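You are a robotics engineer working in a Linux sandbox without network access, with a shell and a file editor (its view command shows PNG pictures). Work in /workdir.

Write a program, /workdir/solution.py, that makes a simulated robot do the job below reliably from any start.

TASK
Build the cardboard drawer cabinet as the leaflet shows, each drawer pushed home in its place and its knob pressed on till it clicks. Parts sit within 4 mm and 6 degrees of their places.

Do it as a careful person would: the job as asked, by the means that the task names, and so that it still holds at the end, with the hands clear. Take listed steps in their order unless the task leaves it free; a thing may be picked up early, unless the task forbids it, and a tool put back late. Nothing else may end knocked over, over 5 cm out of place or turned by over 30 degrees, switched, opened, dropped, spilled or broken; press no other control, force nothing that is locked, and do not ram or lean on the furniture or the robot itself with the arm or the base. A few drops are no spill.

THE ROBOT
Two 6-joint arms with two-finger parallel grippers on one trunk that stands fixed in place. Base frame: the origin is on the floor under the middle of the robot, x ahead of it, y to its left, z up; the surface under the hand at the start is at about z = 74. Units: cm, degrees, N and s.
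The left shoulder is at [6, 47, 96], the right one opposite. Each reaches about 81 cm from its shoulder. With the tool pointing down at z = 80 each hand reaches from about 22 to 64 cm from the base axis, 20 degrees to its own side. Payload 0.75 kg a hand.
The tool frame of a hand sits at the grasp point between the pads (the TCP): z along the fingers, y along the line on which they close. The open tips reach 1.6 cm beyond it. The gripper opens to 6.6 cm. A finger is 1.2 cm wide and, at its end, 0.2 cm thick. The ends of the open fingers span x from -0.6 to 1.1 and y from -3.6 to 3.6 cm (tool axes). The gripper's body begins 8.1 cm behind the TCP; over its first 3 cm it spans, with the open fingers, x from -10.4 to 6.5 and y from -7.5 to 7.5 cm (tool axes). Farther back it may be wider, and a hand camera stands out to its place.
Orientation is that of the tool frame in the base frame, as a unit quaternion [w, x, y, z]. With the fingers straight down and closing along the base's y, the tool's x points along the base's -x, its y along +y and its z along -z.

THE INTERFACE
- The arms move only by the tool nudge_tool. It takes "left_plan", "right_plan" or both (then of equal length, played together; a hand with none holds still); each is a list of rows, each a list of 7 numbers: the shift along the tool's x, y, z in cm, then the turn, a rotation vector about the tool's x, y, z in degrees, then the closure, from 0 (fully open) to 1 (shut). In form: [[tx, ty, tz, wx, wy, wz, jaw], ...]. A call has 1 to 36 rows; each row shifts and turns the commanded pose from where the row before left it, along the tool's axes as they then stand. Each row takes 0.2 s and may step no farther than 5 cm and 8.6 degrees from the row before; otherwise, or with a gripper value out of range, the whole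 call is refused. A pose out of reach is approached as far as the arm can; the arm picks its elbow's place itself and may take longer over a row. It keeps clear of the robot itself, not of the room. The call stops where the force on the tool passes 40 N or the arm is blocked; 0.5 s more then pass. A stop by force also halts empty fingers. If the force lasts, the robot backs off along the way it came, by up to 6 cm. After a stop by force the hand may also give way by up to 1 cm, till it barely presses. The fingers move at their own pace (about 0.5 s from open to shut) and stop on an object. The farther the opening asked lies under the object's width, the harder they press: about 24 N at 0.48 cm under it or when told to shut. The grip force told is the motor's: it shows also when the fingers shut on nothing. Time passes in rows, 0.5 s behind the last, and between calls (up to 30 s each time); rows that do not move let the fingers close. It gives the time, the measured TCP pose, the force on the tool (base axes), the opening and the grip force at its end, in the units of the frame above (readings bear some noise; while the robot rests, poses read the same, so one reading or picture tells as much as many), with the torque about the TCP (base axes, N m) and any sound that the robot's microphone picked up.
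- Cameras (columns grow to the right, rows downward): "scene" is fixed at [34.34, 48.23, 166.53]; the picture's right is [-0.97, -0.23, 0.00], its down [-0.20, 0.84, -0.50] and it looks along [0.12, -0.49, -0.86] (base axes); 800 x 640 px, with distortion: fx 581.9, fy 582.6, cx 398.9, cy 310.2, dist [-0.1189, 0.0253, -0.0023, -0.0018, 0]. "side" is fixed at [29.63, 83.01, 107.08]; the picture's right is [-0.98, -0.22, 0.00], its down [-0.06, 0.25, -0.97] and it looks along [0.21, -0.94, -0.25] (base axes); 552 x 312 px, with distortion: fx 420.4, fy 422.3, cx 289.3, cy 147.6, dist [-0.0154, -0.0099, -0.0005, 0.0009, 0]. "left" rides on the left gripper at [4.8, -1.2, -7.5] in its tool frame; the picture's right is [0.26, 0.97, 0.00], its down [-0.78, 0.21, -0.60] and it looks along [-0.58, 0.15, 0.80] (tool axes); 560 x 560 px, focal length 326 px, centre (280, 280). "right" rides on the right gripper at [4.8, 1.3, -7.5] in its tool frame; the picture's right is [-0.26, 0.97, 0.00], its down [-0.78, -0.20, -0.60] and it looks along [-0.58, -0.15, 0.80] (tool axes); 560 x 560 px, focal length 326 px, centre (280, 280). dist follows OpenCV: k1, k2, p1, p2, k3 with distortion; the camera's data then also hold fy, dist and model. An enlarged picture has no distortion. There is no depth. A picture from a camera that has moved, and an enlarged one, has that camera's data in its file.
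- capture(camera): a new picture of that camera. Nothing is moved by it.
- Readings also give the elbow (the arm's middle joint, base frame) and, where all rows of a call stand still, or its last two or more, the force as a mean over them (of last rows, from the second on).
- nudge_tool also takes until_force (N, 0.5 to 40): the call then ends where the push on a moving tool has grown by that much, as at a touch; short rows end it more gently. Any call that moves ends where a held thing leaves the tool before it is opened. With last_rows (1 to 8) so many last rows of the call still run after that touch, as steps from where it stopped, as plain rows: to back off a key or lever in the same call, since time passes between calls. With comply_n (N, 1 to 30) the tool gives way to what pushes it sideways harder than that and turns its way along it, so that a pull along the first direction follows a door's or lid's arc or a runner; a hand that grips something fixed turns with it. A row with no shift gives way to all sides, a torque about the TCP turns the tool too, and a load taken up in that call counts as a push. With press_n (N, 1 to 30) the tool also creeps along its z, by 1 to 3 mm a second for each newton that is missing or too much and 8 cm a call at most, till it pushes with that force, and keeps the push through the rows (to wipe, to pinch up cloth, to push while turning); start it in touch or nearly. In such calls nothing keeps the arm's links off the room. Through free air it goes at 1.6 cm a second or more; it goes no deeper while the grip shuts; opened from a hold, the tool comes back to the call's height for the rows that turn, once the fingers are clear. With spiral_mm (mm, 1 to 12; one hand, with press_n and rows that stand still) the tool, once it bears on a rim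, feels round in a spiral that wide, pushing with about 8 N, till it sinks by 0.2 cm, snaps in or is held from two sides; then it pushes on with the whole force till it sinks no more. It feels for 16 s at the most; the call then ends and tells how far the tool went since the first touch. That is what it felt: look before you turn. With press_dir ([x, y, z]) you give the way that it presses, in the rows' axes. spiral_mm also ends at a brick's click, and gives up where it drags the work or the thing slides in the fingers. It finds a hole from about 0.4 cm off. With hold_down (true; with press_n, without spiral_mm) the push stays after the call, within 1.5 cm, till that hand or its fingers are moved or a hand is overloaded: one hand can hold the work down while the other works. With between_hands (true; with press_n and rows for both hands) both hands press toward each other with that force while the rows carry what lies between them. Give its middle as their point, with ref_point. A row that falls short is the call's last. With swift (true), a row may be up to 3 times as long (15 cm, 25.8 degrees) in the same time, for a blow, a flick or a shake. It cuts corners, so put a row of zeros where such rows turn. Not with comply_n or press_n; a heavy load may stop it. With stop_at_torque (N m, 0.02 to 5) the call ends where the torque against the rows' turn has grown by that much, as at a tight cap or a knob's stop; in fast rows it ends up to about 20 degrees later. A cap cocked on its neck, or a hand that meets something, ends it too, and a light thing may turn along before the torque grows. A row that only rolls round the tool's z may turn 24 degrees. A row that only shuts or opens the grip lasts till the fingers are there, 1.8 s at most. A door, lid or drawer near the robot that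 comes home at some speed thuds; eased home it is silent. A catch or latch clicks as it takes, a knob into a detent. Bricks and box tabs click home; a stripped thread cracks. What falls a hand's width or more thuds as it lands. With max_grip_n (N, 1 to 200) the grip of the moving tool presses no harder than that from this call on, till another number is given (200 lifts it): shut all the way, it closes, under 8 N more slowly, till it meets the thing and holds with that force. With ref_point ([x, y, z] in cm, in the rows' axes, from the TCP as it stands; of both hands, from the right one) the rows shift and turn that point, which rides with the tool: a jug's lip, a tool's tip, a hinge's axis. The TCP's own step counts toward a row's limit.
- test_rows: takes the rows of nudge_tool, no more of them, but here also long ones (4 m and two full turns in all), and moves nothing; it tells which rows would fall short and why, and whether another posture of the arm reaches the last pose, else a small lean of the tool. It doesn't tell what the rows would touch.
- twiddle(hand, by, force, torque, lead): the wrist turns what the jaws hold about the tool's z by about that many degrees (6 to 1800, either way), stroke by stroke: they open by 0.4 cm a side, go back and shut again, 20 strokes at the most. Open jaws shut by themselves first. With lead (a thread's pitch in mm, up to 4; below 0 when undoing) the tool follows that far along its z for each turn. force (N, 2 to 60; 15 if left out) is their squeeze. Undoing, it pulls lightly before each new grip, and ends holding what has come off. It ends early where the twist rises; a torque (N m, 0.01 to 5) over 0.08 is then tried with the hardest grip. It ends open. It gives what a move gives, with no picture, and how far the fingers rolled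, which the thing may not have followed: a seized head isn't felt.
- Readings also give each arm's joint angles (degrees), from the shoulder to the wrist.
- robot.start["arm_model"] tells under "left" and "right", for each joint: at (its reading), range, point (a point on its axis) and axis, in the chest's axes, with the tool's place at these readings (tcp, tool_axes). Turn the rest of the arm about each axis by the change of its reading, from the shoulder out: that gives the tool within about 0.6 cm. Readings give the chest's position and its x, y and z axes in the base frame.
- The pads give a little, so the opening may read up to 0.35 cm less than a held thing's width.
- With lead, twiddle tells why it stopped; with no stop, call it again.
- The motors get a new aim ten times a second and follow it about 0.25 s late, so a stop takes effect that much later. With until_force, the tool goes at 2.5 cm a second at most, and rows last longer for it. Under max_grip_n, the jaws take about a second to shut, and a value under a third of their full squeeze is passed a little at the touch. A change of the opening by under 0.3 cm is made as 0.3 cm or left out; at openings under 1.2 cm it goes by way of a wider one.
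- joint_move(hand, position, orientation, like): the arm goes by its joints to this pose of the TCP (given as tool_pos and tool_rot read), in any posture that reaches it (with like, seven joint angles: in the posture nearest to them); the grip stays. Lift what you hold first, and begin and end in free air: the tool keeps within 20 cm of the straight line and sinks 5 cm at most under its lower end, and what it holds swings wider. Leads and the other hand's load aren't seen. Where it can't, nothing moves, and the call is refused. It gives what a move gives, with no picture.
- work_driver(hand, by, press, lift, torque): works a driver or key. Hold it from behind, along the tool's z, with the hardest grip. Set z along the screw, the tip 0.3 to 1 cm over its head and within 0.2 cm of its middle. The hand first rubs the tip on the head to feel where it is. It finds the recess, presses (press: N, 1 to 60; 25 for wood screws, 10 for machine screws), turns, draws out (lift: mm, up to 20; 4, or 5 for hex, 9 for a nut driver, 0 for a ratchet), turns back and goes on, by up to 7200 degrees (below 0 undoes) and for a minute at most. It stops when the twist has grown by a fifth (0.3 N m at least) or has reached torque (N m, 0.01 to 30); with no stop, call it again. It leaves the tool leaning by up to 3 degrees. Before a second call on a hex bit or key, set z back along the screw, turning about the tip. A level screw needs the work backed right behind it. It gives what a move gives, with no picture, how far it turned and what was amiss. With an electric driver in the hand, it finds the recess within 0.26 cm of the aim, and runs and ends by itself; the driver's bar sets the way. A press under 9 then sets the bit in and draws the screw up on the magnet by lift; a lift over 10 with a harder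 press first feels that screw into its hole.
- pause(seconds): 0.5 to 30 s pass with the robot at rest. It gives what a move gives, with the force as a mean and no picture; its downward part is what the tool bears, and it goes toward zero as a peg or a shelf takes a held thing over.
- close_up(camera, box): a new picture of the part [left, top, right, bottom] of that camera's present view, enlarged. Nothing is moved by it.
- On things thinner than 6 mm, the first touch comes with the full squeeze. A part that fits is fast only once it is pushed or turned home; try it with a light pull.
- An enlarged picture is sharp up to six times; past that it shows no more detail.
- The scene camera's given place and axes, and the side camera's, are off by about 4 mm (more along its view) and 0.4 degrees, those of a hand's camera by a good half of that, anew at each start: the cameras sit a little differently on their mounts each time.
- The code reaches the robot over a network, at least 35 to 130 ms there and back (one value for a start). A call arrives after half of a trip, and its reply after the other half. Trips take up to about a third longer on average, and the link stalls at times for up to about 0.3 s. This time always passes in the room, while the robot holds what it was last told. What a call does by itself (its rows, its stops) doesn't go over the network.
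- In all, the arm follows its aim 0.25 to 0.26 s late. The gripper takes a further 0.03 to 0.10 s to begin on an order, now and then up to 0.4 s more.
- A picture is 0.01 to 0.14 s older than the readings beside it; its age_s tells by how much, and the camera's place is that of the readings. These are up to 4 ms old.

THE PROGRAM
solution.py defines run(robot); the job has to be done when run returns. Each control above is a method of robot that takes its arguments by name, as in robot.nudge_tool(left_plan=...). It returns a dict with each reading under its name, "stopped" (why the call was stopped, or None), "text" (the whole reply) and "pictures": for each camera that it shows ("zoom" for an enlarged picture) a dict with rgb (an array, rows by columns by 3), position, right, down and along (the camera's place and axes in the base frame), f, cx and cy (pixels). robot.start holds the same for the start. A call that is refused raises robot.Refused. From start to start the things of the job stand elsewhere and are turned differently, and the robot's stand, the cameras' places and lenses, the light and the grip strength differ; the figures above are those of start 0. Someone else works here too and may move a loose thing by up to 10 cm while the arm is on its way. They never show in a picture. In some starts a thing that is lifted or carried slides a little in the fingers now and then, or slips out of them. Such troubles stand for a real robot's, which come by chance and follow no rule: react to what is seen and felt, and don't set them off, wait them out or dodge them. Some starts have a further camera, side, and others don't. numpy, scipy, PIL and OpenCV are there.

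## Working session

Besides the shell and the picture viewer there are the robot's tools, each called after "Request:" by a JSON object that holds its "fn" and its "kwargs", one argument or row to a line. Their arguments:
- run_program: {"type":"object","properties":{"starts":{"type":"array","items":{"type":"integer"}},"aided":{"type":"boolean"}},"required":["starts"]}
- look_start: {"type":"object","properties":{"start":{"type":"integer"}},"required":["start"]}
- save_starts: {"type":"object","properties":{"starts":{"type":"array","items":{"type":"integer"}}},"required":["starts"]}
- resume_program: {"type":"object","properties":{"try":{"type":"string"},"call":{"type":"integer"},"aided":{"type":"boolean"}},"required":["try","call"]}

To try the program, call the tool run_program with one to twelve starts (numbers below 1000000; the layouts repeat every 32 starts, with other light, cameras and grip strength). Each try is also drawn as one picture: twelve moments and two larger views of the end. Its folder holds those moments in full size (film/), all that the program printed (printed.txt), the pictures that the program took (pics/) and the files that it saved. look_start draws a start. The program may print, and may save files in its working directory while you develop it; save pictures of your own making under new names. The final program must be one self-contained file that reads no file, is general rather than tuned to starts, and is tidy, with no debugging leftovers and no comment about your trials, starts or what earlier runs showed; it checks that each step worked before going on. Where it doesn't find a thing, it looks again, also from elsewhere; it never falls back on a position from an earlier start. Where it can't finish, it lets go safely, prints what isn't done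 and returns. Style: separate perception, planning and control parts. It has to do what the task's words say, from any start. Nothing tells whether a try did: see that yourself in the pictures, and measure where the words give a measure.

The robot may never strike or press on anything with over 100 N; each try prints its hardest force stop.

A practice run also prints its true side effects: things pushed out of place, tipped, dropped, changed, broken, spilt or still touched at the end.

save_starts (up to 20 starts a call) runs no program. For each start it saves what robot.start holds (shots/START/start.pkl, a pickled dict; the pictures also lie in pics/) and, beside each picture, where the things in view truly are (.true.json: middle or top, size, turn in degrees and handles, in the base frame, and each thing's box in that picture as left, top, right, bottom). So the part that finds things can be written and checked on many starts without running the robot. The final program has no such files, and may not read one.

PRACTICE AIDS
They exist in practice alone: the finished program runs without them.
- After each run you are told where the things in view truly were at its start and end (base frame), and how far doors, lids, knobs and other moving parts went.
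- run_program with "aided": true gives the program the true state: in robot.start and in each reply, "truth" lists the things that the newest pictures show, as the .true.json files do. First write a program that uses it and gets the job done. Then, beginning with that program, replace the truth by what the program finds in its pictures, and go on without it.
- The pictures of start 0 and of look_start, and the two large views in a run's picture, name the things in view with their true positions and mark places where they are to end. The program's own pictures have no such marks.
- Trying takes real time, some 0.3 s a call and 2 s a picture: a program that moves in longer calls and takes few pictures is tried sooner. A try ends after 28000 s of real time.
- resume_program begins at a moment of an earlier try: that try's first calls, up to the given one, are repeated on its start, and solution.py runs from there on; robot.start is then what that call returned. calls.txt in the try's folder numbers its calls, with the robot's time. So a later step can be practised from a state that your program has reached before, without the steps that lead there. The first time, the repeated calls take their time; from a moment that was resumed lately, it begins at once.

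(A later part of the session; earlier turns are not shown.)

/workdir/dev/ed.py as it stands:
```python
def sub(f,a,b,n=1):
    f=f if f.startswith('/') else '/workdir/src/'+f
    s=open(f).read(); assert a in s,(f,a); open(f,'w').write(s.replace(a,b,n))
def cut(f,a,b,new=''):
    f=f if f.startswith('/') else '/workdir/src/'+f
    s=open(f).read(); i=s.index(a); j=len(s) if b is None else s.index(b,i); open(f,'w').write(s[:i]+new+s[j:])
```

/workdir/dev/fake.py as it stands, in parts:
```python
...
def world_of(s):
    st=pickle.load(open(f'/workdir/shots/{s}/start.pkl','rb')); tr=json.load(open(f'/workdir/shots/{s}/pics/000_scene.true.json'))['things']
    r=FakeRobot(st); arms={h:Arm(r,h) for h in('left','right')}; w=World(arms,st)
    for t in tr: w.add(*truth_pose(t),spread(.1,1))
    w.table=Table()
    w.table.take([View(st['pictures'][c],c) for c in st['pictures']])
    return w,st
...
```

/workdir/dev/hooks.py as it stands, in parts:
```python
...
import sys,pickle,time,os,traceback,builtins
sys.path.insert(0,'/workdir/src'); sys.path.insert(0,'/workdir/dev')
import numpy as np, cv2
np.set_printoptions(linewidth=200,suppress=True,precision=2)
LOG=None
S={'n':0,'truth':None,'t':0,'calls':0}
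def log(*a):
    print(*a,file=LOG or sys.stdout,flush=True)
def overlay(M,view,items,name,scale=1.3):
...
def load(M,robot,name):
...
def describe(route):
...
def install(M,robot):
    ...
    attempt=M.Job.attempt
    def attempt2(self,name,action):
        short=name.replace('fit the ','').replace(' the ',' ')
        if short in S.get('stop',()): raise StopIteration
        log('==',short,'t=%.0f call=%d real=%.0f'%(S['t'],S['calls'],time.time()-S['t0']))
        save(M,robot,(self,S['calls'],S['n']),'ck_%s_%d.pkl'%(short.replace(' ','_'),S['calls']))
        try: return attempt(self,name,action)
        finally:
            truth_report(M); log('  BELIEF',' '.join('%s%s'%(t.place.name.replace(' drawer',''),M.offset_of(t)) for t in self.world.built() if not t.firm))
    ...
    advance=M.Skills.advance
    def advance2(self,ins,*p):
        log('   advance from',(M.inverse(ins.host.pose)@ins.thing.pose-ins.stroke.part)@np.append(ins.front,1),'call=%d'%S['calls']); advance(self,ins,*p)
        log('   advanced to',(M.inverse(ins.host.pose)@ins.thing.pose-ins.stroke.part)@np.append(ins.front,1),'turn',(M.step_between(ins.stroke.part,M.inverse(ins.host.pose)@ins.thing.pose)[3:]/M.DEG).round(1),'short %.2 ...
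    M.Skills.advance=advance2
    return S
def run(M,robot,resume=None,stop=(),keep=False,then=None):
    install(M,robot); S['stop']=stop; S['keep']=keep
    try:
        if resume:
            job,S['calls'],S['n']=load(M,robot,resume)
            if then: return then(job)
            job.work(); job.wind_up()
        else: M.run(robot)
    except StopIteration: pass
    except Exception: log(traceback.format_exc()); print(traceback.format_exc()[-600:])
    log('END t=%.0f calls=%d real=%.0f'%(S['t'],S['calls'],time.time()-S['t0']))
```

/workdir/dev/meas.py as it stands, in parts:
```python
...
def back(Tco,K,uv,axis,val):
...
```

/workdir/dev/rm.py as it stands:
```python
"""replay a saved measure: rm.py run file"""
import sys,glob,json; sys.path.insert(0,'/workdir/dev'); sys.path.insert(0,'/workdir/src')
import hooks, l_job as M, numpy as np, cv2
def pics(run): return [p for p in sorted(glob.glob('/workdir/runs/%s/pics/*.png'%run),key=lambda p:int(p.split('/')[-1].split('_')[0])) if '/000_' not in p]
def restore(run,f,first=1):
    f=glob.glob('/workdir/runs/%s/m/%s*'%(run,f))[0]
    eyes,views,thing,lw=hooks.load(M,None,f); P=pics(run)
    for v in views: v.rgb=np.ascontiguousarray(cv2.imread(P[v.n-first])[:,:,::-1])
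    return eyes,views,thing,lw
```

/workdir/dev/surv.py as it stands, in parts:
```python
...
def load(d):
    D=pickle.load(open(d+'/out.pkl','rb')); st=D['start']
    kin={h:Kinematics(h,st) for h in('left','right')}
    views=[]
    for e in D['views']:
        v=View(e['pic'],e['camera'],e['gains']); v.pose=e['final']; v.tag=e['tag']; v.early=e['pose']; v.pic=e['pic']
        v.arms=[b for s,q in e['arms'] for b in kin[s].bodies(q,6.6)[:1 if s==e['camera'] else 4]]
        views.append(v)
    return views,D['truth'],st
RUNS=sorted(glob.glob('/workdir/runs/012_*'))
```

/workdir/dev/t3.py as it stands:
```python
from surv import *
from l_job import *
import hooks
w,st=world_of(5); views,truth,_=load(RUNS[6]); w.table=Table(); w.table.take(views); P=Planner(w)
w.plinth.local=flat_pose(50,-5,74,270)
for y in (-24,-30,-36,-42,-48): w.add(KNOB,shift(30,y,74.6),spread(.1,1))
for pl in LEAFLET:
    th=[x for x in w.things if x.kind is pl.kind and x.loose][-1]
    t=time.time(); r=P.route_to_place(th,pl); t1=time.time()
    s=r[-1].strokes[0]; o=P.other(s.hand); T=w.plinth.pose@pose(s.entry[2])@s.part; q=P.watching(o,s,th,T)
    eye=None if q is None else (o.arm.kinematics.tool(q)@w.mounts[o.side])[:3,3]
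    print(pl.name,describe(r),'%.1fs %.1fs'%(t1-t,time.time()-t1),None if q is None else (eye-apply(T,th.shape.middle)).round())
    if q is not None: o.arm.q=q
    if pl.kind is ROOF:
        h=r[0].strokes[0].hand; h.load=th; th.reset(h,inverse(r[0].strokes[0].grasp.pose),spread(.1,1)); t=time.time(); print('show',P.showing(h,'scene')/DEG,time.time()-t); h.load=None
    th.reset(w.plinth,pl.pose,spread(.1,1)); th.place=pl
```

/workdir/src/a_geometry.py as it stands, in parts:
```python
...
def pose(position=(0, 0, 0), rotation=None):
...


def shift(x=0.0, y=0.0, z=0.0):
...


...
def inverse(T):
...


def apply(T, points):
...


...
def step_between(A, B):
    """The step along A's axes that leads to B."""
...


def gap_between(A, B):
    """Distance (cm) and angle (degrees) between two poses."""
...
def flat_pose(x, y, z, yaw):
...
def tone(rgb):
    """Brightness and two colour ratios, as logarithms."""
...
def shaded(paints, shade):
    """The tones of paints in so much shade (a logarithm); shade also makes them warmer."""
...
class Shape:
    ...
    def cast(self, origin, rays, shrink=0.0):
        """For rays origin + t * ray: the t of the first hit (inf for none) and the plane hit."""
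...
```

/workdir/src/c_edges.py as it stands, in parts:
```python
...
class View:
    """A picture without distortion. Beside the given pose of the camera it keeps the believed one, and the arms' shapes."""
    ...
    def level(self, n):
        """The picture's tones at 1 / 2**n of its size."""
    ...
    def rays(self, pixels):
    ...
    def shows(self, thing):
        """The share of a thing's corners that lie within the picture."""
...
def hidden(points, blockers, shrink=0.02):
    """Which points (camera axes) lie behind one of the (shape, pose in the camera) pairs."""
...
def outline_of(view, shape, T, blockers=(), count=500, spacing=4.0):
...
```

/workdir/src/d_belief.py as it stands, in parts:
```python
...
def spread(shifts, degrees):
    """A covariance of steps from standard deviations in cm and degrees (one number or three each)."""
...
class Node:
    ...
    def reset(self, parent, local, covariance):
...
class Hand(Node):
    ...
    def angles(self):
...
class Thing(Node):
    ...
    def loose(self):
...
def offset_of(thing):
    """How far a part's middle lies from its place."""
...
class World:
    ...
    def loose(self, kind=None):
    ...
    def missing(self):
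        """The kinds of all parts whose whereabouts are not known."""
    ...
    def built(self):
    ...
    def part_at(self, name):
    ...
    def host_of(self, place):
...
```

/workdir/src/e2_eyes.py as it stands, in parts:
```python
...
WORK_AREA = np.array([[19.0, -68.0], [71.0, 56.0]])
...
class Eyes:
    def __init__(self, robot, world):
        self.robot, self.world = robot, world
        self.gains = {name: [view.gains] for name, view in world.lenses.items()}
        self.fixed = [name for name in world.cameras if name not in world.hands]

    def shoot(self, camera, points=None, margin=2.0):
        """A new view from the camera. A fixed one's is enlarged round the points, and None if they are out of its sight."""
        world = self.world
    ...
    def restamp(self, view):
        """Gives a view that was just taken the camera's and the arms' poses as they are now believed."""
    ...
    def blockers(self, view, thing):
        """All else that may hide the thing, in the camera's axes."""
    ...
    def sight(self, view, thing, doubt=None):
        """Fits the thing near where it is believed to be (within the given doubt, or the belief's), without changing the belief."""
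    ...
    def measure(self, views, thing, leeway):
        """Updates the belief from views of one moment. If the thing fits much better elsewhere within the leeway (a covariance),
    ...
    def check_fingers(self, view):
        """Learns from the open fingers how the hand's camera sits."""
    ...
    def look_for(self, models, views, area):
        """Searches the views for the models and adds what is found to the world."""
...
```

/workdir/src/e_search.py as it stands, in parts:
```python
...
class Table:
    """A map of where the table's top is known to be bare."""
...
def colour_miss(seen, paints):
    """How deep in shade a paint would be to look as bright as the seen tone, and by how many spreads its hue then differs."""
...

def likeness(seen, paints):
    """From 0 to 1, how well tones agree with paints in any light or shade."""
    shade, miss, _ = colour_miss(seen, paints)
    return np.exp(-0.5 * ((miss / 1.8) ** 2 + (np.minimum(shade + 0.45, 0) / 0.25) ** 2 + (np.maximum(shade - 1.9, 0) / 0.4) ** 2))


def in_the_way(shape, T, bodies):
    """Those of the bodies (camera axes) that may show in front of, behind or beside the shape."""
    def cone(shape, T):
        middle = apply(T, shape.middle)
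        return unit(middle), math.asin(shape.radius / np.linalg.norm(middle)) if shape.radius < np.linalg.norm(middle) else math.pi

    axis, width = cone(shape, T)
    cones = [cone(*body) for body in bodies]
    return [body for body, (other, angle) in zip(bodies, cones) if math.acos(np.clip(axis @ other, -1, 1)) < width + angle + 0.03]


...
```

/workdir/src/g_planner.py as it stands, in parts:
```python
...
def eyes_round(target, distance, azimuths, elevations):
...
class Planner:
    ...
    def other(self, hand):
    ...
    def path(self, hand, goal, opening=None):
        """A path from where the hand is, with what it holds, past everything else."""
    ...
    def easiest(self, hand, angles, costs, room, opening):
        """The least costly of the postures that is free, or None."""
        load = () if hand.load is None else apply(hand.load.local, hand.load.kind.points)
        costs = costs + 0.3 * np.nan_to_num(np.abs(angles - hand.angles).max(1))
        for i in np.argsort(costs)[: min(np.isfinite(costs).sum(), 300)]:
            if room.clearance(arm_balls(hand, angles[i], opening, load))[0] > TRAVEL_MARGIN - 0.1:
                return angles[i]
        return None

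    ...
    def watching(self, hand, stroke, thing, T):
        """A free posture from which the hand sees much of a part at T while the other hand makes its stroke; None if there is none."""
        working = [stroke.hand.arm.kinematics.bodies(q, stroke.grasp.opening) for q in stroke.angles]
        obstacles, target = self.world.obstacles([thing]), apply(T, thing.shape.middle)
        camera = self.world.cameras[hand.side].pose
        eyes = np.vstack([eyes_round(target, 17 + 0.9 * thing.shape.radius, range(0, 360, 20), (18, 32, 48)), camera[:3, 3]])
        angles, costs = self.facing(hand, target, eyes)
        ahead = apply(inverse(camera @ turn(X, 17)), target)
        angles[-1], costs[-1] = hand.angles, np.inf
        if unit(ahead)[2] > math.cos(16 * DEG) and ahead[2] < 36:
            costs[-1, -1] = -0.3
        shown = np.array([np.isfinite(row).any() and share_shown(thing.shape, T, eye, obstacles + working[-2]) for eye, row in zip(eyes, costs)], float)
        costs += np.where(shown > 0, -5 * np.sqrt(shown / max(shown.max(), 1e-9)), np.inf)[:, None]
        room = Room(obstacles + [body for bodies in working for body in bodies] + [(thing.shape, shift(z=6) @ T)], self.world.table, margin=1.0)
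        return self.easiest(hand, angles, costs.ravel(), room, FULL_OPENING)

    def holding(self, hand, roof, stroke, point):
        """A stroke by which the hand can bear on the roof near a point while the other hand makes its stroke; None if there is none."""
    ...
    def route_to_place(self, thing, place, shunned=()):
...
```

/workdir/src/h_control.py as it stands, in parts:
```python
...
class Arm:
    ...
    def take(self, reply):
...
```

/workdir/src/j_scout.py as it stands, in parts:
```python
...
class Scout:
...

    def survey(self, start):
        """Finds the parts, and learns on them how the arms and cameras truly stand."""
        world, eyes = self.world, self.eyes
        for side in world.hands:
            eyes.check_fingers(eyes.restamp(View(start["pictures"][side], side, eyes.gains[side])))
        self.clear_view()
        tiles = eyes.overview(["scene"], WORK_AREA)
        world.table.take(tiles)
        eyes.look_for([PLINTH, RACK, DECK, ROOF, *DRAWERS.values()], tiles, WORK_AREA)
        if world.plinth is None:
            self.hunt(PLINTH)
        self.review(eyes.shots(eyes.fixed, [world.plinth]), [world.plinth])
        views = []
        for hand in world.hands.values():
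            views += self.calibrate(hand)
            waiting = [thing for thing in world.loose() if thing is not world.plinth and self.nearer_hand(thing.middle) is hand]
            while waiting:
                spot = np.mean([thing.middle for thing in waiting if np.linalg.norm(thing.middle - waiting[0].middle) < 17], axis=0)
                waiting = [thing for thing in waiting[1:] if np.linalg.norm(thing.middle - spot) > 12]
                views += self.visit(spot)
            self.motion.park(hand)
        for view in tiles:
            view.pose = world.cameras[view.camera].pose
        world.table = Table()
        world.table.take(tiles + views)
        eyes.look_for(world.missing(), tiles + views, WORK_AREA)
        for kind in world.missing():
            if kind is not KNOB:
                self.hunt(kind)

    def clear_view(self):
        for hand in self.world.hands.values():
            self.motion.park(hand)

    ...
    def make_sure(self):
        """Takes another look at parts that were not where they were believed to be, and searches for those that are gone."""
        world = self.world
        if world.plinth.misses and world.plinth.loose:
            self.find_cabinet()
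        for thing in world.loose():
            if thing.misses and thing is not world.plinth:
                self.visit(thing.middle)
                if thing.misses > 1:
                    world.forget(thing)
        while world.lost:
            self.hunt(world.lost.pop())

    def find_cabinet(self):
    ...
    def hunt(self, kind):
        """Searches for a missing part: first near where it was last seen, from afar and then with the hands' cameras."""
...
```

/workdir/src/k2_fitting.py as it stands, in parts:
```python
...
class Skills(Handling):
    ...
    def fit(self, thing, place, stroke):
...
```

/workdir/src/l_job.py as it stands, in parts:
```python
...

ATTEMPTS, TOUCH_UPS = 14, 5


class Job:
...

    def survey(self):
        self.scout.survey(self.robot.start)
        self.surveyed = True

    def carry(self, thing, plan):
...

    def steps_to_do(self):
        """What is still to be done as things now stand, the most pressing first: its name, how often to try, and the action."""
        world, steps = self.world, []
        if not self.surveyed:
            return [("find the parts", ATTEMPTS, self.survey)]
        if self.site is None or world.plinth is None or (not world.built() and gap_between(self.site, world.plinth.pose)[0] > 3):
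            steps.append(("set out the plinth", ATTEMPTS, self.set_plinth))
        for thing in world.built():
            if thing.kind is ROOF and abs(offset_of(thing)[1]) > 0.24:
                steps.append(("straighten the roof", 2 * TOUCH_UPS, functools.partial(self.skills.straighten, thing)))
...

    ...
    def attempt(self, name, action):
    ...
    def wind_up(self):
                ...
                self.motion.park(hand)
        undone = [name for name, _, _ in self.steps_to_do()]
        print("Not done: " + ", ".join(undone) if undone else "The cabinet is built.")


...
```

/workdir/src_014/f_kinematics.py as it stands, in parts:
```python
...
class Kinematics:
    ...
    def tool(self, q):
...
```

```bash
cd /workdir; cat > /tmp/e.py <<'E'
import sys; sys.path.insert(0,'/workdir/dev')
from ed import *
cut('j_scout.py','    def survey(self, start):','        self.clear_view()\n        tiles','''    def survey(self):
        """Finds the parts, and learns on them how the arms and cameras truly stand."""
        world, eyes = self.world, self.eyes
''')
sub('j_scout.py','eyes.look_for([PLINTH, RACK, DECK, ROOF, *DRAWERS.values()], tiles, WORK_AREA)','''racked = [] if world.loose(WALL) or world.loose(BACK) else [RACK]
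        eyes.look_for(racked + [kind for kind in world.missing() if kind not in (WALL, BACK, KNOB)], tiles, WORK_AREA)''')
cut('j_scout.py','        for kind in world.missing():\n            if kind is not KNOB','    def clear_view','        world.lost = [kind for kind in world.missing() if kind is not KNOB]\n\n')
sub('j_scout.py','''        while world.lost:
            self.hunt(world.lost.pop())''','''        while world.lost:
            if (kind := world.lost.pop()) in world.missing():
                self.hunt(kind)''')
sub('e2_eyes.py','''        self.fixed = [name for name in world.cameras if name not in world.hands]
''','''        self.fixed = [name for name in world.cameras if name not in world.hands]
        for side in world.hands:
            self.check_fingers(self.restamp(world.lenses[side]))
''')
sub('l_job.py','self.scout.survey(self.robot.start)','self.scout.survey()')
sub('l_job.py','''ATTEMPTS, TOUCH_UPS = 14, 5

''','''ATTEMPTS, TOUCH_UPS = 14, 6


@dataclass
class Task:
    name: str
    action: object
    touch_up: bool = False

''')
cut('l_job.py','    def steps_to_do','    def attempt','''    def tasks(self):
        """What is still to be done as things now stand, the most pressing first."""
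        world, skills, tasks = self.world, self.skills, []
        if not self.surveyed:
            return [Task("find the parts", self.survey), Task("build the cabinet", None)]
        if self.site is None or (not world.built() and gap_between(self.site, world.plinth.pose)[0] > 3):
            tasks.append(Task("set out the plinth", self.set_plinth))
        for thing in world.built() if all(hand.load is None for hand in world.hands.values()) else ():
            if thing.kind is ROOF and abs(offset_of(thing)[1]) > 0.24:
                tasks.append(Task("straighten the roof", functools.partial(skills.straighten, thing), True))
            if thing.kind in DRAWERS.values() and offset_of(thing)[1] < -0.2:
                tasks.append(Task(f"push the {thing.place.name} home", functools.partial(skills.push_home, thing), True))
        tasks += [Task(f"fit the {place.name}", functools.partial(self.fill, place)) for place in LEAFLET if world.part_at(place.name) is None]
        return tasks if self.checked else tasks + [Task("check the cabinet", self.check)]

    def work(self):
        """Does one task after the other. A touch-up that keeps failing is left; any other task that does ends the work."""
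        while task := next((task for task in self.tasks() if not task.touch_up or self.tries[task.name] < TOUCH_UPS), None):
            if self.tries[task.name] == ATTEMPTS:
                break
            self.attempt(task.name, task.action)

''')
sub('l_job.py','[name for name, _, _ in self.steps_to_do()]','[task.name for task in self.tasks()]')
sub('/workdir/dev/fake.py',"View(st['pictures'][c],c)","View(st['pictures'][c],c,[])")
sub('/workdir/dev/surv.py',"View(e['pic'],e['camera'],e['gains'])","View(e['pic'],e['camera'],[] if e['gains'] is None else [e['gains']])")
open('/workdir/dev/t3.py','w').write('''from surv import *
from l_job import *
import hooks
def world(site,knob=np.eye(4)):
    w,st=world_of(5); views,truth,_=load(RUNS[6]); w.table=Table(); w.table.take(views); P=Planner(w)
    w.plinth.local=site
    for y in (-24,-30,-36,-42,-48): w.add(KNOB,shift(32,y,74.6)@knob,spread(.1,1))
    return w,P
def build(w,pl):
    th=[x for x in w.things if x.kind is pl.kind and x.loose][-1]; th.reset(w.host_of(pl),pl.pose,spread(.1,1)); th.place=pl
if __name__=='__main__':
  for site,kn in ((flat_pose(50,-5,74,270),0),(flat_pose(50,-5,74,250),1),(flat_pose(50,-5,74,295),2)):
    w,P=world(site,KNOB.rests[kn]); print('site',kn)
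    for pl in LEAFLET:
        th=[x for x in w.things if x.kind is pl.kind and x.loose][-1]
        if pl.kind is KNOB and pl.name[0] in 'bgw':
            t=time.time(); r=P.route_to_place(th,pl); t1=time.time()
            s=r[-1].strokes[0]; o=P.other(s.hand); T=w.host_of(pl).pose@pose(s.entry[2])@s.part; q=P.watching(o,s,th,T)
            eye=None if q is None else (o.arm.kinematics.tool(q)@w.mounts[o.side])[:3,3]
            roof=w.part_at('roof'); h=P.holding(o,roof,s,T[:3,3])
            print(pl.name,hooks.describe(r),'%.1fs %.1fs'%(t1-t,time.time()-t1),None if q is None else (eye-T[:3,3]).round(),'tool z',(inverse(site)@s.hand.arm.kinematics.tool(s.angles[3]))[:3,2],'hold',h and (apply(h.grasp.pose,FINGERTIP),h.grasp.pose[:3,2],round(h.cost,1)))
        build(w,pl)
''')
E
python /tmp/e.py; cd dev; OMP_NUM_THREADS=1 python t3.py 2>&1 | cut -c1-260
```

```text
site 0
blue knob pick r w1.72 tilt29 c0.3 | fit r w1.72 tilt64 c0.9F 0.4s 0.3s None tool z [-0.25  0.87 -0.43] hold (array([-3.2 , -3.2 ,  0.77]), array([ 0.3 ,  0.17, -0.94]), np.float64(0.2))
green knob pick r w1.72 tilt29 c0.3 | fit r w1.72 tilt64 c0.8F 0.3s 0.3s None tool z [-0.25  0.87 -0.43] hold (array([ 3.2 , -3.2 ,  0.92]), array([ 0.56,  0.32, -0.77]), np.float64(0.5))
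white knob pick r w1.72 tilt14 c0.1 | fit r w1.72 tilt77 c0.5F 0.5s 0.3s None tool z [-0.13  0.97 -0.22] hold (array([ 3.2 , -3.2 ,  0.92]), array([ 0.56,  0.32, -0.77]), np.float64(0.7))
site 1
blue knob pick r w1.22 tilt0 c2.0 | hand over r w1.22 tilt54 c0.2,l w1.72 tilt96 c0.2F[36. -7. 94.] | fit l w1.72 tilt64 c0.7F 0.9s 0.3s None tool z [ 0.25  0.87 -0.43] hold (array([-3.2 , -3.2 ,  0.77]), array([-0.3 ,  0.17, -0.94]), np.float64(0.2))
green knob pick r w1.22 tilt0 c2.0 | hand over r w1.22 tilt54 c0.2,l w1.72 tilt96 c0.2F[36. -7. 94.] | fit l w1.72 tilt64 c0.8F 0.6s 0.4s None tool z [ 0.25  0.87 -0.43] hold (array([ 3.2 , -3.2 ,  0.77]), array([-0.3 ,  0.17, -0.94]), np.float64(0.2))
white knob pick r w1.22 tilt0 c2.0 | hand over r w1.22 tilt54 c0.2,l w1.72 tilt96 c0.2F[36. -7. 94.] | fit l w1.72 tilt75 c0.7F 0.9s 0.2s [-14. -11.   6.] tool z [ 0.43  0.87 -0.25] hold (array([ 6.4, -3.2,  0.6]), array([ 0.,  0., -1.]), np.float64(0.3))
site 2
blue knob pick r w1.72 tilt45 c2.1 | fit r w1.72 tilt52 c1.1 0.4s 0.2s None tool z [ 0.35  0.71 -0.61] hold (array([-3.2 , -3.2 ,  0.92]), array([ 0.64, -0.  , -0.77]), np.float64(0.6))
green knob pick r w1.72 tilt45 c2.2 | fit r w1.72 tilt52 c1.1F 0.3s 0.3s None tool z [-0.35  0.71 -0.61] hold (array([ 3.2 , -3.2 ,  0.92]), array([ 0.64, -0.  , -0.77]), np.float64(0.6))
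white knob pick r w1.72 tilt30 c2.5 | fit r w1.72 tilt30 c1.4 0.5s 0.3s None tool z [-0.    0.5  -0.87] hold (array([ 0.  , -3.2 ,  0.92]), array([ 0.64, -0.  , -0.77]), np.float64(1.1))
```

```bash
cd /workdir; cat > /tmp/e.py <<'E'
import sys; sys.path.insert(0,'/workdir/dev')
from ed import *
sub('g_planner.py','''        eyes = np.vstack([eyes_round(target, 17 + 0.9 * thing.shape.radius, range(0, 360, 20), (18, 32, 48)), camera[:3, 3]])
''','''        eyes = np.vstack([*(eyes_round(target, near + 0.9 * thing.shape.radius, range(0, 360, 20), (18, 32, 48)) for near in (17, 24)), camera[:3, 3]])
''')
sub('g_planner.py','''        costs += np.where(shown > 0,''','''        shown /= np.linalg.norm(eyes - target, axis=1)
        costs += np.where(shown > 0,''')
sub('g_planner.py','min(np.isfinite(costs).sum(), 300)','min(np.isfinite(costs).sum(), 600)')
E
python /tmp/e.py; cd dev; OMP_NUM_THREADS=1 python t3.py 2>&1 | sed 's/pick.*| fit//; s/hold.*//' | cut -c1-260
```

```text
site 0
blue knob  r w1.72 tilt64 c0.9F 0.3s 0.3s [-13.  21.   8.] tool z [-0.25  0.87 -0.43] 
green knob  r w1.72 tilt64 c0.8F 0.3s 0.3s [-13.  21.   8.] tool z [-0.25  0.87 -0.43] 
white knob  r w1.72 tilt77 c0.5F 0.5s 0.2s [-5. 23.  8.] tool z [-0.13  0.97 -0.22] 
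site 1
blue knob  l w1.72 tilt64 c0.7F 0.9s 0.3s [-19. -15.   8.] tool z [ 0.25  0.87 -0.43] 
green knob  l w1.72 tilt64 c0.8F 0.5s 0.3s [-19. -15.   8.] tool z [ 0.25  0.87 -0.43] 
white knob  l w1.72 tilt75 c0.7F 0.8s 0.3s [-14. -11.   6.] tool z [ 0.43  0.87 -0.25] 
site 2
blue knob  r w1.72 tilt52 c1.1 0.3s 0.3s [-4. 16. 19.] tool z [ 0.35  0.71 -0.61] 
green knob  r w1.72 tilt52 c1.1F 0.3s 0.3s [-23.   8.   8.] tool z [-0.35  0.71 -0.61] 
white knob  r w1.72 tilt30 c1.4 0.5s 0.3s [-23.   8.   8.] tool z [-0.    0.5  -0.87] 
```

```bash
cd /workdir; cat > /tmp/t.py <<'E'
import sys; sys.path.insert(0,'/workdir/dev')
from rm import *
import os,time
def go(run,sel):
    for f in sorted(os.listdir('/workdir/runs/%s/m'%run)):
        if sel(f):
            e,v,th,lw=restore(run,f); T0=th.local.copy(); c=th.certain; t=time.time(); r=e.measure(v,th,lw)
            d=M.step_between(T0@M.pose(th.shape.middle),th.local@M.pose(th.shape.middle))
            print(f[:-4],[x.camera[:2] for x in v],r,c,th.certain,d[:3],(d[3:]/M.DEG).round(),'%.1fs'%(time.time()-t))
go('014_start0',lambda f:'roof' in f and int(f[:3])>150 and int(f[:3])<262)
fs=sorted(os.listdir('/workdir/runs/014_start12/m'))[-8:]
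go('014_start12',lambda f:f in fs)
E
OMP_NUM_THREADS=1 python /tmp/t.py | cut -c1-150; cat > /tmp/e.py <<'E'
import sys; sys.path.insert(0,'/workdir/dev')
from ed import *
sub('/workdir/dev/hooks.py',"if short in S.get('stop',()): raise StopIteration","if short in S.get('stop',()) or self.tries[name]>=S['patience']: raise Done")
sub('/workdir/dev/hooks.py',"    def advance2(self,ins,*p):\n","    def advance2(self,ins,*p):\n        S['adv',ins.place.name]=S.get(('adv',ins.place.name),0)+1\n        if S['adv',ins.place.name]>S['advances']: raise Done\n")
sub('/workdir/dev/hooks.py',"keep=False,then=None):\n    install(M,robot);","keep=False,then=None,patience=6,advances=16):\n    install(M,robot); S['patience']=patience; S['advances']=advances;")
sub('/workdir/dev/hooks.py',"except StopIteration: pass","except Done: pass")
sub('/workdir/dev/hooks.py',"LOG=None\n","LOG=None\nclass Done(Exception): pass\n")
E
python /tmp/e.py; cat > solution.py <<'E'
import sys
sys.path.insert(0,'/workdir/dev'); sys.path.insert(0,'/workdir/src')
import l_job as M, hooks
def run(robot):
    hooks.run(M,robot)
E
python -m pyflakes src/*.py 2>/dev/null | grep -v "may be undefined\|unable to detect" | head
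```

```text
188_roof_254 ['le'] True False False [-0.02  0.    0.01] [-0. -0. -0.] 0.2s
189_roof_255 ['le'] True False False [-0.  0.  0.] [-0.  0. -0.] 0.1s
190_roof_256 ['le'] True False False [ 0.06  0.02 -0.02] [ 1.  0. -0.] 0.1s
191_roof_257 ['le', 'sc'] True False True [0.11 0.01 0.32] [-0. -2. -0.] 0.7s
193_roof_258 ['le', 'sc', 'si'] True True True [-0.    0.    0.01] [0. 0. 0.] 0.2s
196_roof_259 ['le', 'sc'] True True True [ 0.02 -0.01  0.02] [0. 0. 0.] 0.1s
198_roof_260 ['ri'] True True True [-0. -0.  0.] [ 0. -0. -0.] 0.1s
199_roof_261 ['ri'] True True True [ 0.  0. -0.] [-0.  0. -0.] 0.1s
200_roof_262 ['le', 'sc'] True True True [ 0.03 -0.03 -0.01] [-1. -2.  1.] 0.1s
202_roof_263 ['ri'] True True True [-0. -0. -0.] [-0. -0. -0.] 0.1s
203_roof_264 ['ri'] True True True [-0.  0. -0.] [ 0.  0. -0.] 0.1s
204_roof_265 ['le', 'sc'] True True True [-0.02 -0.01 -0.03] [-1. -2. -0.] 0.1s
206_roof_266 ['ri'] True True True [-0.37 -0.03  0.5 ] [ 6. -1.  1.] 0.1s
207_roof_267 ['ri'] True True True [ 0.05 -0.    0.09] [1. 0. 1.] 0.1s
208_roof_268 ['le', 'sc'] True True True [ 0.38 -0.02 -0.49] [-6.  1. -1.] 0.7s
210_roof_269 ['ri'] True True True [-0. -0.  0.] [-0. -0. -0.] 0.1s
211_roof_270 ['ri'] True True True [0. 0. 0.] [ 0. -0. -0.] 0.1s
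212_roof_271 ['le', 'sc'] True True True [-0.01 -0.01  0.01] [-0.  2.  0.] 0.1s
214_roof_272 ['ri'] True True True [ 0. -0.  0.] [ 0. -0. -0.] 0.0s
215_roof_273 ['ri'] True True True [-0. -0. -0.] [0. 0. 0.] 0.1s
216_roof_274 ['le', 'sc'] True True True [-0.02 -0.01  0.03] [-1.  3.  0.] 0.1s
218_roof_275 ['ri'] True True True [ 0. -0.  0.] [0. 0. 0.] 0.1s
219_roof_276 ['ri'] True True True [0. 0. 0.] [ 0. -0. -0.] 0.0s
220_roof_277 ['le', 'sc'] True True True [ 0.   -0.01  0.03] [-0.  2.  0.] 0.1s
222_roof_278 ['ri'] True True True [-0.  0. -0.] [ 0. -0. -0.] 0.1s
223_roof_279 ['ri'] True True True [-0.  0. -0.] [-0.  0.  0.] 0.1s
224_roof_280 ['le', 'sc'] True True True [ 0.01  0.   -0.04] [-0. -1.  0.] 0.1s
226_roof_281 ['ri'] True True True [-0. -0.  0.] [-0. -0. -0.] 0.2s
227_roof_282 ['ri'] True True True [-0.  0.  0.] [-0. -0. -0.] 0.1s
228_roof_283 ['le', 'sc'] True True True [ 0.02  0.   -0.01] [-0. -2. -0.] 0.1s
230_roof_284 ['ri'] True True True [0. 0. 0.] [-0. -0. -0.] 0.1s
231_roof_285 ['ri'] True True True [-0.  0.  0.] [ 0. -0. -0.] 0.1s
232_roof_286 ['ri', 'le'] True True True [-0.25  1.29 -0.15] [-1. -1.  5.] 0.6s
234_roof_287 ['ri', 'sc'] True True True [0.07 0.01 0.  ] [-0.  0. -0.] 0.2s
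236_roof_288 ['le'] True True True [-0.  0.  0.] [ 0.  0. -0.] 0.1s
237_roof_289 ['le'] True True True [-0.  0.  0.] [ 0.  0. -0.] 0.1s
238_roof_290 ['le', 'ri'] True True True [-0.   -0.05  0.16] [ 0.  0. -1.] 0.1s
240_roof_293 ['ri', 'le', 'sc', 'si'] True True True [ 0.01  0.   -0.  ] [-0.  0.  0.] 0.3s
244_roof_296 ['ri', 'le'] True True True [ 0. -0. -0.] [-0. -0. -0.] 0.1s
246_roof_299 ['ri', 'le'] True True True [-0.  0. -0.] [-0.  0. -0.] 0.2s
248_roof_302 ['ri', 'le', 'sc'] True True True [-0.01  0.   -0.  ] [0. 0. 0.] 0.2s
251_roof_305 ['ri', 'le'] True True True [0. 0. 0.] [-0.  0.  0.] 0.1s
253_roof_308 ['ri', 'le'] True True True [ 0. -0.  0.] [-0.  0. -0.] 0.1s
255_roof_311 ['ri', 'le', 'sc'] True True True [-0.02  0.03  0.  ] [2. 1. 0.] 0.2s
258_roof_314 ['ri', 'le'] True True True [ 0.01 -0.    0.  ] [ 0.  0. -0.] 0.1s
260_roof_317 ['ri', 'le', 'sc'] True True True [-0.02 -0.01  0.01] [ 0.  0. -0.] 0.2s
204_plinth_256 ['ri', 'sc', 'si'] True True True [-0. -0.  0.] [0. 0. 0.] 0.9s
204_wall_258 ['ri', 'sc', 'si'] True True True [ 0.02 -0.06  0.07] [ 0.  0. -0.] 0.1s
207_plinth_259 ['ri'] False True True [0. 0. 0.] [0. 0. 0.] 0.1s
208_plinth_260 ['le'] True True True [-0. -0.  0.] [0. 0. 0.] 0.1s
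209_back_262 ['ri', 'sc', 'si'] True True True [-0. -0. -0.] [ 0.  0. -0.] 0.1s
209_plinth_261 ['ri', 'sc', 'si'] True True True [-0. -0.  0.] [0. 0. 0.] 0.9s
209_wall_263 ['ri', 'sc', 'si'] True True True [-0.   -0.01  0.02] [-0.  0. -0.] 0.1s
212_plinth_264 ['ri'] False True True [0. 0. 0.] [0. 0. 0.] 0.1s
```

```bash
cd /workdir; cat > /tmp/t.py <<'E'
import sys; sys.path.insert(0,'/workdir/dev')
from rm import *
e,v,th,lw=restore('014_start12','207_plinth'); s=e.sight(v[0],th); print(s.fit.support,s.fit.count,s.colour)
bl=M.in_the_way(th.shape,s.fit.pose,e.blockers(v[0],th))
hooks.overlay(M,v[0],[(M.outline_of(v[0],th.shape,s.fit.pose,bl,count=1000,spacing=4).pixels,(255,0,255))],'/workdir/v/a.jpg',1.1)
E
OMP_NUM_THREADS=1 python /tmp/t.py
```

```text
0.3677255125636439 150 0.18523540646132974
```

View /workdir/v/a.jpg

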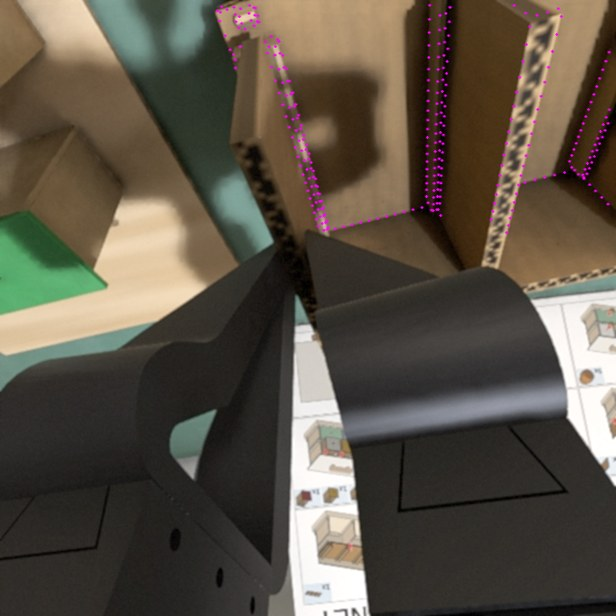

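```bash
cd /workdir; cat > /tmp/t.py <<'E'
import sys; sys.path.insert(0,'/workdir/dev')
from rm import *
from l_job import *
e,v,th,lw=restore('014_start12','207_plinth'); s=e.sight(v[0],th); view=v[0]; shape=th.shape; T=s.fit.pose
blockers=M.in_the_way(th.shape,s.fit.pose,e.blockers(v[0],th))
print(view.gains,e.gains['right'])
for g in (view.gains,):
    pixels=np.mgrid[0:560:8,0:560:8].reshape(2,-1).T.astype(float); rays,back=view.rays(pixels),inverse(T)
    reach,plane=shape.cast(back[:3,3],rays@back[:3,:3].T); shows=np.flatnonzero(np.isfinite(reach)&shape.plain[plane]); shows=shows[~hidden(rays[shows]*reach[shows,None],blockers)]
    paints=shape.paints[plane[shows]]; seen=view.level(0)[tuple(pixels[shows].astype(int).T[::-1])]; sh,miss,_=colour_miss(seen,paints)
    for p in np.unique(paints[:,1]):
        m=paints[:,1]==p; print(p,m.sum(),'shade',np.percentile(sh[m],[10,50,90]),'miss',np.percentile(miss[m],[10,50,90]),'seen',np.median(seen[m],0),'want',np.median(shaded(paints[m],sh[m]),0))
E
OMP_NUM_THREADS=1 python /tmp/t.py
```

```text
[1.2  1.17 1.14] [1.16 1.13 1.11]
114.0 527 shade [-0.06  0.3   2.09] miss [0.13 0.53 1.52] seen [4.56 0.3  0.45] want [4.56 0.29 0.46]
184.0 327 shade [1.27 2.   3.14] miss [0.91 3.61 4.61] seen [3.59 0.42 0.65] want [3.59 0.18 0.31]
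```

```bash
cd /workdir; grep -n "likeness(" src/*.py | cut -c1-120; cat > /tmp/e.py <<'E'
import sys; sys.path.insert(0,'/workdir/dev')
from ed import *
cut('e_search.py','def likeness','def in_the_way','''def likeness(seen, paints):
    """From 0 to 1, how well tones agree with paints in any light or shade. Deep shade between brown parts makes any of them browner."""
    shade, miss, _ = colour_miss(seen, paints)
    browned = (shade > 1.2) & (paints[..., 0] > 1.2 * paints[..., 2]) & (seen[..., 1:] > tone(paints)[..., 1:]).all(-1)
    bell = np.exp(-0.5 * ((miss / 1.8) ** 2 + (np.minimum(shade + 0.45, 0) / 0.25) ** 2 + (np.maximum(shade - 1.9, 0) / 0.4) ** 2))
    return np.maximum(bell, 0.6 * browned)


''')
E
python /tmp/e.py; cat > /tmp/t.py <<'E'
import sys; sys.path.insert(0,'/workdir/dev')
from rm import *
e,v,th,lw=restore('014_start12','207_plinth'); s=e.sight(v[0],th); print(s.fit.support,s.fit.count,s.colour)
E
OMP_NUM_THREADS=1 python /tmp/t.py
```

```text
src/e_search.py:70:def likeness(seen, paints):
src/e_search.py:99:    agreement = likeness(view.level(0)[tuple(pixels[shows].astype(int).T[::-1])], paints)
0.3677255125636439 150 0.5986236223289565
```

Request:
{"fn": "run_program", "kwargs": {
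  "starts": [0,5,12,14],
  "aided": true
}}

```text
start 0: the program ran to its end; ended at 514 s after 375 calls; force stops 4, the hardest at 40 N; side effects: none; picture: runs/017_start0/film.png
truly, at the start (base frame, cm): cabinet plinth middle [54.2, -1.8, 75.7], turned 26.0 degrees; cabinet wall middle [53.8, 36.9, 77.4], turned -90.0 degrees; cabinet wall middle [53.8, 33.0, 77.4], turned -90.0 degrees; cabinet wall middle [53.8, 29.1, 77.4], turned -90.0 degrees; cabinet wall middle [53.8, 25.2, 77.4], turned -90.0 degrees; cabinet wall middle [53.8, 21.3, 77.4], turned -90.0 degrees; cabinet wall middle [53.8, 17.4, 77.4], turned -90.0 degrees; cabinet wall middle [53.8, 13.5, 77.4], turned -90.0 degrees; cabinet back middle [63.8, 25.2, 80.5], turned -90.0 degrees; cabinet deck middle [64.1, -28.7, 75.8], turned 102.0 degrees; cabinet roof middle [40.7, 25.2, 76.3], turned -90.0 degrees; wide blue drawer middle [50.9, -39.8, 79.1], turned -88.0 degrees; wide green drawer middle [50.4, -27.8, 79.1], turned -88.0 degrees; narrow red drawer middle [42.6, -34.1, 79.1], turned -88.0 degrees; narrow yellow drawer middle [45.7, -50.2, 78.8], turned -170.0 degrees; narrow white drawer middle [42.3, -23.3, 79.1], turned -127.0 degrees
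truly, at the end (base frame, cm): cabinet plinth middle [50.4, -2.3, 75.7], turned -90.0 degrees; cabinet wall middle [53.8, 36.9, 77.4], turned -90.0 degrees; cabinet wall middle [53.8, 33.0, 77.4], turned -90.0 degrees; cabinet wall middle [49.7, 0.9, 85.0], turned -89.0 degrees; cabinet wall middle [49.6, 7.3, 85.0], turned -89.0 degrees; cabinet wall middle [49.9, -11.9, 78.8], turned 90.0 degrees; cabinet wall middle [49.8, -2.3, 78.8], turned -90.0 degrees; cabinet wall middle [49.9, 7.3, 78.8], turned -90.0 degrees; cabinet back middle [54.9, -2.3, 81.9], turned -90.0 degrees; cabinet deck middle [49.6, -2.3, 82.1], turned -89.0 degrees; cabinet roof middle [40.7, 25.2, 76.3], turned -90.0 degrees; wide blue drawer middle [50.9, -39.8, 79.1], turned -88.0 degrees; wide green drawer middle [50.4, -27.8, 79.1], turned -88.0 degrees; narrow red drawer middle [42.6, -34.1, 79.1], turned -88.0 degrees; narrow yellow drawer middle [45.7, -50.2, 78.8], turned -170.0 degrees; narrow white drawer middle [42.3, -23.3, 79.1], turned -127.0 degrees
Could not set out the plinth this time: the left arm was stopped: stopped in row 3 (left hand): the force on the tool passed its limit at 40 N (the readings are from after the stop); the commanded pose is now the measured one
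Could not set out the plinth this time: the left arm was stopped: stopped in row 5 (left hand): the force on the tool passed its limit at 40 N (the readings are from after the stop); the commanded pose is now the measured one
Could not set out the plinth this time: the left arm was stopped: stopped in row 5 (left hand): the force on the tool passed its limit at 40 N (the readings are from after the stop); the commanded pose is now the measured one
Could not set out the plinth this time: the left arm was stopped: stopped in row 5 (left hand): the force on the tool passed its limit at 40 N (the readings are from after the stop); the commanded pose is now the measured one
 File "/workdir/dev/hooks.py", line 85, in send2
    q0=self.q; r=send(self,poses,**k); S['t']=r['time_s']
                 ~~~~^^^^^^^^^^^^^^^^
  File "/workdir/src/h_control.py", line 83, in send
    reply = self.robot.nudge_tool(**{self.side + "_plan": rows}, **options)
  File "/workdir/dev/hooks.py", line 60, in g
    r=f(**k); S['calls']+=1
           ~~~~~~~~~~~~^^
Refused: row 5 steps farther than a row can; nothing moved

start 5: the program ran to its end; ended at 456 s after 316 calls; force stops 0; side effects: cab deck is still touched; picture: runs/017_start5/film.png
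truly, at the start (base frame, cm): cabinet plinth middle [52.5, -10.8, 75.7], turned 99.0 degrees; cabinet wall middle [48.8, 31.9, 77.4], turned -90.0 degrees; cabinet wall middle [48.8, 28.0, 77.4], turned -90.0 degrees; cabinet wall middle [48.8, 24.1, 77.4], turned -90.0 degrees; cabinet wall middle [48.8, 20.2, 77.4], turned -90.0 degrees; cabinet wall middle [48.8, 16.3, 77.4], turned -90.0 degrees; cabinet wall middle [48.8, 12.4, 77.4], turned -90.0 degrees; cabinet wall middle [48.8, 8.5, 77.4], turned -90.0 degrees; cabinet back middle [58.8, 20.2, 80.5], turned -90.0 degrees; cabinet deck middle [57.8, -46.6, 75.8], turned 98.0 degrees; cabinet roof middle [33.7, 18.0, 76.3], turned 90.0 degrees; wide blue drawer middle [45.8, -45.8, 79.1], turned -90.0 degrees; wide green drawer middle [45.8, -33.8, 79.1], turned -90.0 degrees; narrow red drawer middle [37.8, -39.8, 79.1], turned -90.0 degrees; narrow yellow drawer middle [37.7, -56.0, 78.8], turned 170.0 degrees; narrow white drawer middle [36.5, -23.1, 78.9], turned 169.0 degrees
truly, at the end (base frame, cm): cabinet plinth middle [50.2, -8.5, 75.7], turned -108.0 degrees; cabinet wall middle [48.8, 31.9, 77.4], turned -90.0 degrees; cabinet wall middle [48.8, 28.0, 77.4], turned -90.0 degrees; cabinet wall middle [48.8, 24.1, 77.4], turned -90.0 degrees; cabinet wall middle [48.8, 20.2, 77.4], turned -90.0 degrees; cabinet wall middle [46.8, -17.5, 78.8], turned 72.0 degrees; cabinet wall middle [49.7, -8.4, 78.8], turned -107.0 degrees; cabinet wall middle [52.6, 0.7, 78.8], turned -108.0 degrees; cabinet back middle [54.5, -9.8, 81.9], turned 72.0 degrees; cabinet deck middle [22.6, -16.4, 74.2], turned -162.0 degrees; cabinet roof middle [33.8, 18.0, 76.3], turned 90.0 degrees; wide blue drawer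 middle [45.8, -45.8, 79.1], turned -90.0 degrees; wide green drawer middle [45.8, -33.8, 79.1], turned -90.0 degrees; narrow red drawer middle [37.8, -39.8, 79.1], turned -90.0 degrees; narrow yellow drawer middle [37.7, -56.0, 78.8], turned 170.0 degrees; narrow white drawer middle [36.5, -23.1, 78.9], turned 169.0 degrees
Could not fit the deck this time: the deck is not to be seen in the right hand
Could not fit the deck this time: the deck is not to be seen in the right hand
File "/workdir/dev/hooks.py", line 85, in send2
    q0=self.q; r=send(self,poses,**k); S['t']=r['time_s']
                 ~~~~^^^^^^^^^^^^^^^^
  File "/workdir/src/h_control.py", line 83, in send
    reply = self.robot.nudge_tool(**{self.side + "_plan": rows}, **options)
  File "/workdir/dev/hooks.py", line 60, in g
    r=f(**k); S['calls']+=1
           ~~~~~~~~~~~~^^
Refused: row 11 steps farther than a row can; nothing moved

start 12: the program ran to its end; ended at 388 s after 303 calls; force stops 0; side effects: cab back is still touched; picture: runs/017_start12/film.png
truly, at the start (base frame, cm): cabinet plinth middle [51.9, -4.7, 75.7], turned -139.0 degrees; cabinet wall middle [51.8, 35.8, 77.4], turned -87.0 degrees; cabinet wall middle [52.0, 31.9, 77.4], turned -87.0 degrees; cabinet wall middle [52.2, 28.0, 77.4], turned -87.0 degrees; cabinet wall middle [52.4, 24.2, 77.4], turned -87.0 degrees; cabinet wall middle [52.6, 20.3, 77.4], turned -87.0 degrees; cabinet wall middle [52.8, 16.4, 77.4], turned -87.0 degrees; cabinet wall middle [53.0, 12.5, 77.4], turned -87.0 degrees; cabinet back middle [62.4, 24.7, 80.5], turned -87.0 degrees; cabinet deck middle [65.5, -42.2, 75.8], turned -78.0 degrees; cabinet roof middle [39.3, 23.5, 76.3], turned -87.0 degrees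; wide blue drawer middle [50.8, -40.8, 79.1], turned -90.0 degrees; wide green drawer middle [50.8, -28.8, 79.1], turned -90.0 degrees; narrow red drawer middle [42.8, -34.8, 79.1], turned -90.0 degrees; narrow yellow drawer middle [44.0, -55.9, 76.5], turned -89.0 degrees; narrow white drawer middle [42.8, -25.6, 79.1], turned -90.0 degrees
truly, at the end (base frame, cm): cabinet plinth middle [51.0, -2.7, 75.7], turned -91.0 degrees; cabinet wall middle [51.8, 35.8, 77.4], turned -87.0 degrees; cabinet wall middle [52.0, 31.9, 77.4], turned -87.0 degrees; cabinet wall middle [52.2, 28.0, 77.4], turned -87.0 degrees; cabinet wall middle [52.4, 24.2, 77.4], turned -87.0 degrees; cabinet wall middle [52.6, 20.3, 77.4], turned -87.0 degrees; cabinet wall middle [52.8, 16.4, 77.4], turned -87.0 degrees; cabinet wall middle [53.0, 12.5, 77.4], turned -87.0 degrees; cabinet back middle [55.6, -2.8, 83.9], turned -93.0 degrees; cabinet deck middle [65.5, -42.2, 75.8], turned -78.0 degrees; cabinet roof middle [39.3, 23.5, 76.3], turned -87.0 degrees; wide blue drawer middle [50.8, -40.8, 79.1], turned -90.0 degrees; wide green drawer middle [50.8, -28.8, 79.1], turned -90.0 degrees; narrow red drawer middle [42.8, -34.8, 79.1], turned -90.0 degrees; narrow yellow drawer middle [44.0, -55.9, 76.5], turned -89.0 degrees; narrow white drawer middle [42.8, -25.6, 79.1], turned -90.0 degrees
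Could not fit the back this time: the back does not go in
Could not fit the back this time: the back does not go in
Could not fit the back this time: the back does not go in

start 14: the program ran to its end; ended at 879 s after 670 calls; force stops 1, the hardest at 40 N; side effects: cab drawer red is still touched; picture: runs/017_start14/film.png
truly, at the start (base frame, cm): cabinet plinth middle [50.6, -3.4, 75.7], turned -69.0 degrees; cabinet wall middle [48.3, 36.9, 77.4], turned -87.0 degrees; cabinet wall middle [48.5, 33.0, 77.4], turned -87.0 degrees; cabinet wall middle [48.7, 29.1, 77.4], turned -87.0 degrees; cabinet wall middle [48.8, 25.2, 77.4], turned -87.0 degrees; cabinet wall middle [49.0, 21.3, 77.4], turned -87.0 degrees; cabinet wall middle [49.2, 17.4, 77.4], turned -87.0 degrees; cabinet wall middle [49.4, 13.5, 77.4], turned -87.0 degrees; cabinet back middle [58.8, 25.7, 80.5], turned -87.0 degrees; cabinet deck middle [60.7, -35.8, 75.8], turned 175.0 degrees; cabinet roof middle [36.6, 26.6, 76.3], turned 92.0 degrees; wide blue drawer middle [44.5, -42.0, 79.1], turned -97.0 degrees; wide green drawer middle [46.0, -30.1, 79.1], turned -97.0 degrees; narrow red drawer middle [36.2, -17.5, 78.5], turned -28.0 degrees; narrow yellow drawer middle [35.7, -46.8, 79.1], turned -161.0 degrees; narrow white drawer middle [37.2, -36.3, 79.1], turned -61.0 degrees
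truly, at the end (base frame, cm): cabinet plinth middle [52.0, -1.2, 75.7], turned -100.0 degrees; cabinet wall middle [50.2, -10.8, 85.0], turned -100.0 degrees; cabinet wall middle [51.4, -4.5, 85.0], turned -100.0 degrees; cabinet wall middle [52.5, 1.8, 85.0], turned -100.0 degrees; cabinet wall middle [53.6, 8.1, 85.0], turned -100.0 degrees; cabinet wall middle [49.8, -10.6, 78.8], turned -100.0 degrees; cabinet wall middle [51.6, -1.1, 78.8], turned -100.0 degrees; cabinet wall middle [53.2, 8.3, 78.8], turned -100.0 degrees; cabinet back middle [56.9, -2.0, 81.9], turned -100.0 degrees; cabinet deck middle [51.7, -1.2, 82.1], turned -100.0 degrees; cabinet roof middle [52.9, -1.7, 88.8], turned -100.0 degrees; wide blue drawer middle [51.4, 3.6, 78.6], turned -100.0 degrees; wide green drawer middle [50.0, -5.9, 78.6], turned -100.0 degrees; narrow red drawer middle [34.8, -23.6, 78.0], turned -86.0 degrees; narrow yellow drawer middle [36.8, -46.6, 79.1], turned -162.0 degrees; narrow white drawer middle [38.4, -36.1, 79.1], turned -62.0 degrees
Could not fit the red drawer this time: the right arm was stopped: stopped in row 5 (right hand): the force on the tool passed its limit at 40 N (the readings are from after the stop); the commanded pose is now the measured one
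 File "/workdir/dev/hooks.py", line 85, in send2
    q0=self.q; r=send(self,poses,**k); S['t']=r['time_s']
                 ~~~~^^^^^^^^^^^^^^^^
  File "/workdir/src/h_control.py", line 83, in send
    reply = self.robot.nudge_tool(**{self.side + "_plan": rows}, **options)
  File "/workdir/dev/hooks.py", line 60, in g
    r=f(**k); S['calls']+=1
           ~~~~~~~~~~~~^^
Refused: row 1 steps farther than a row can; nothing moved
```

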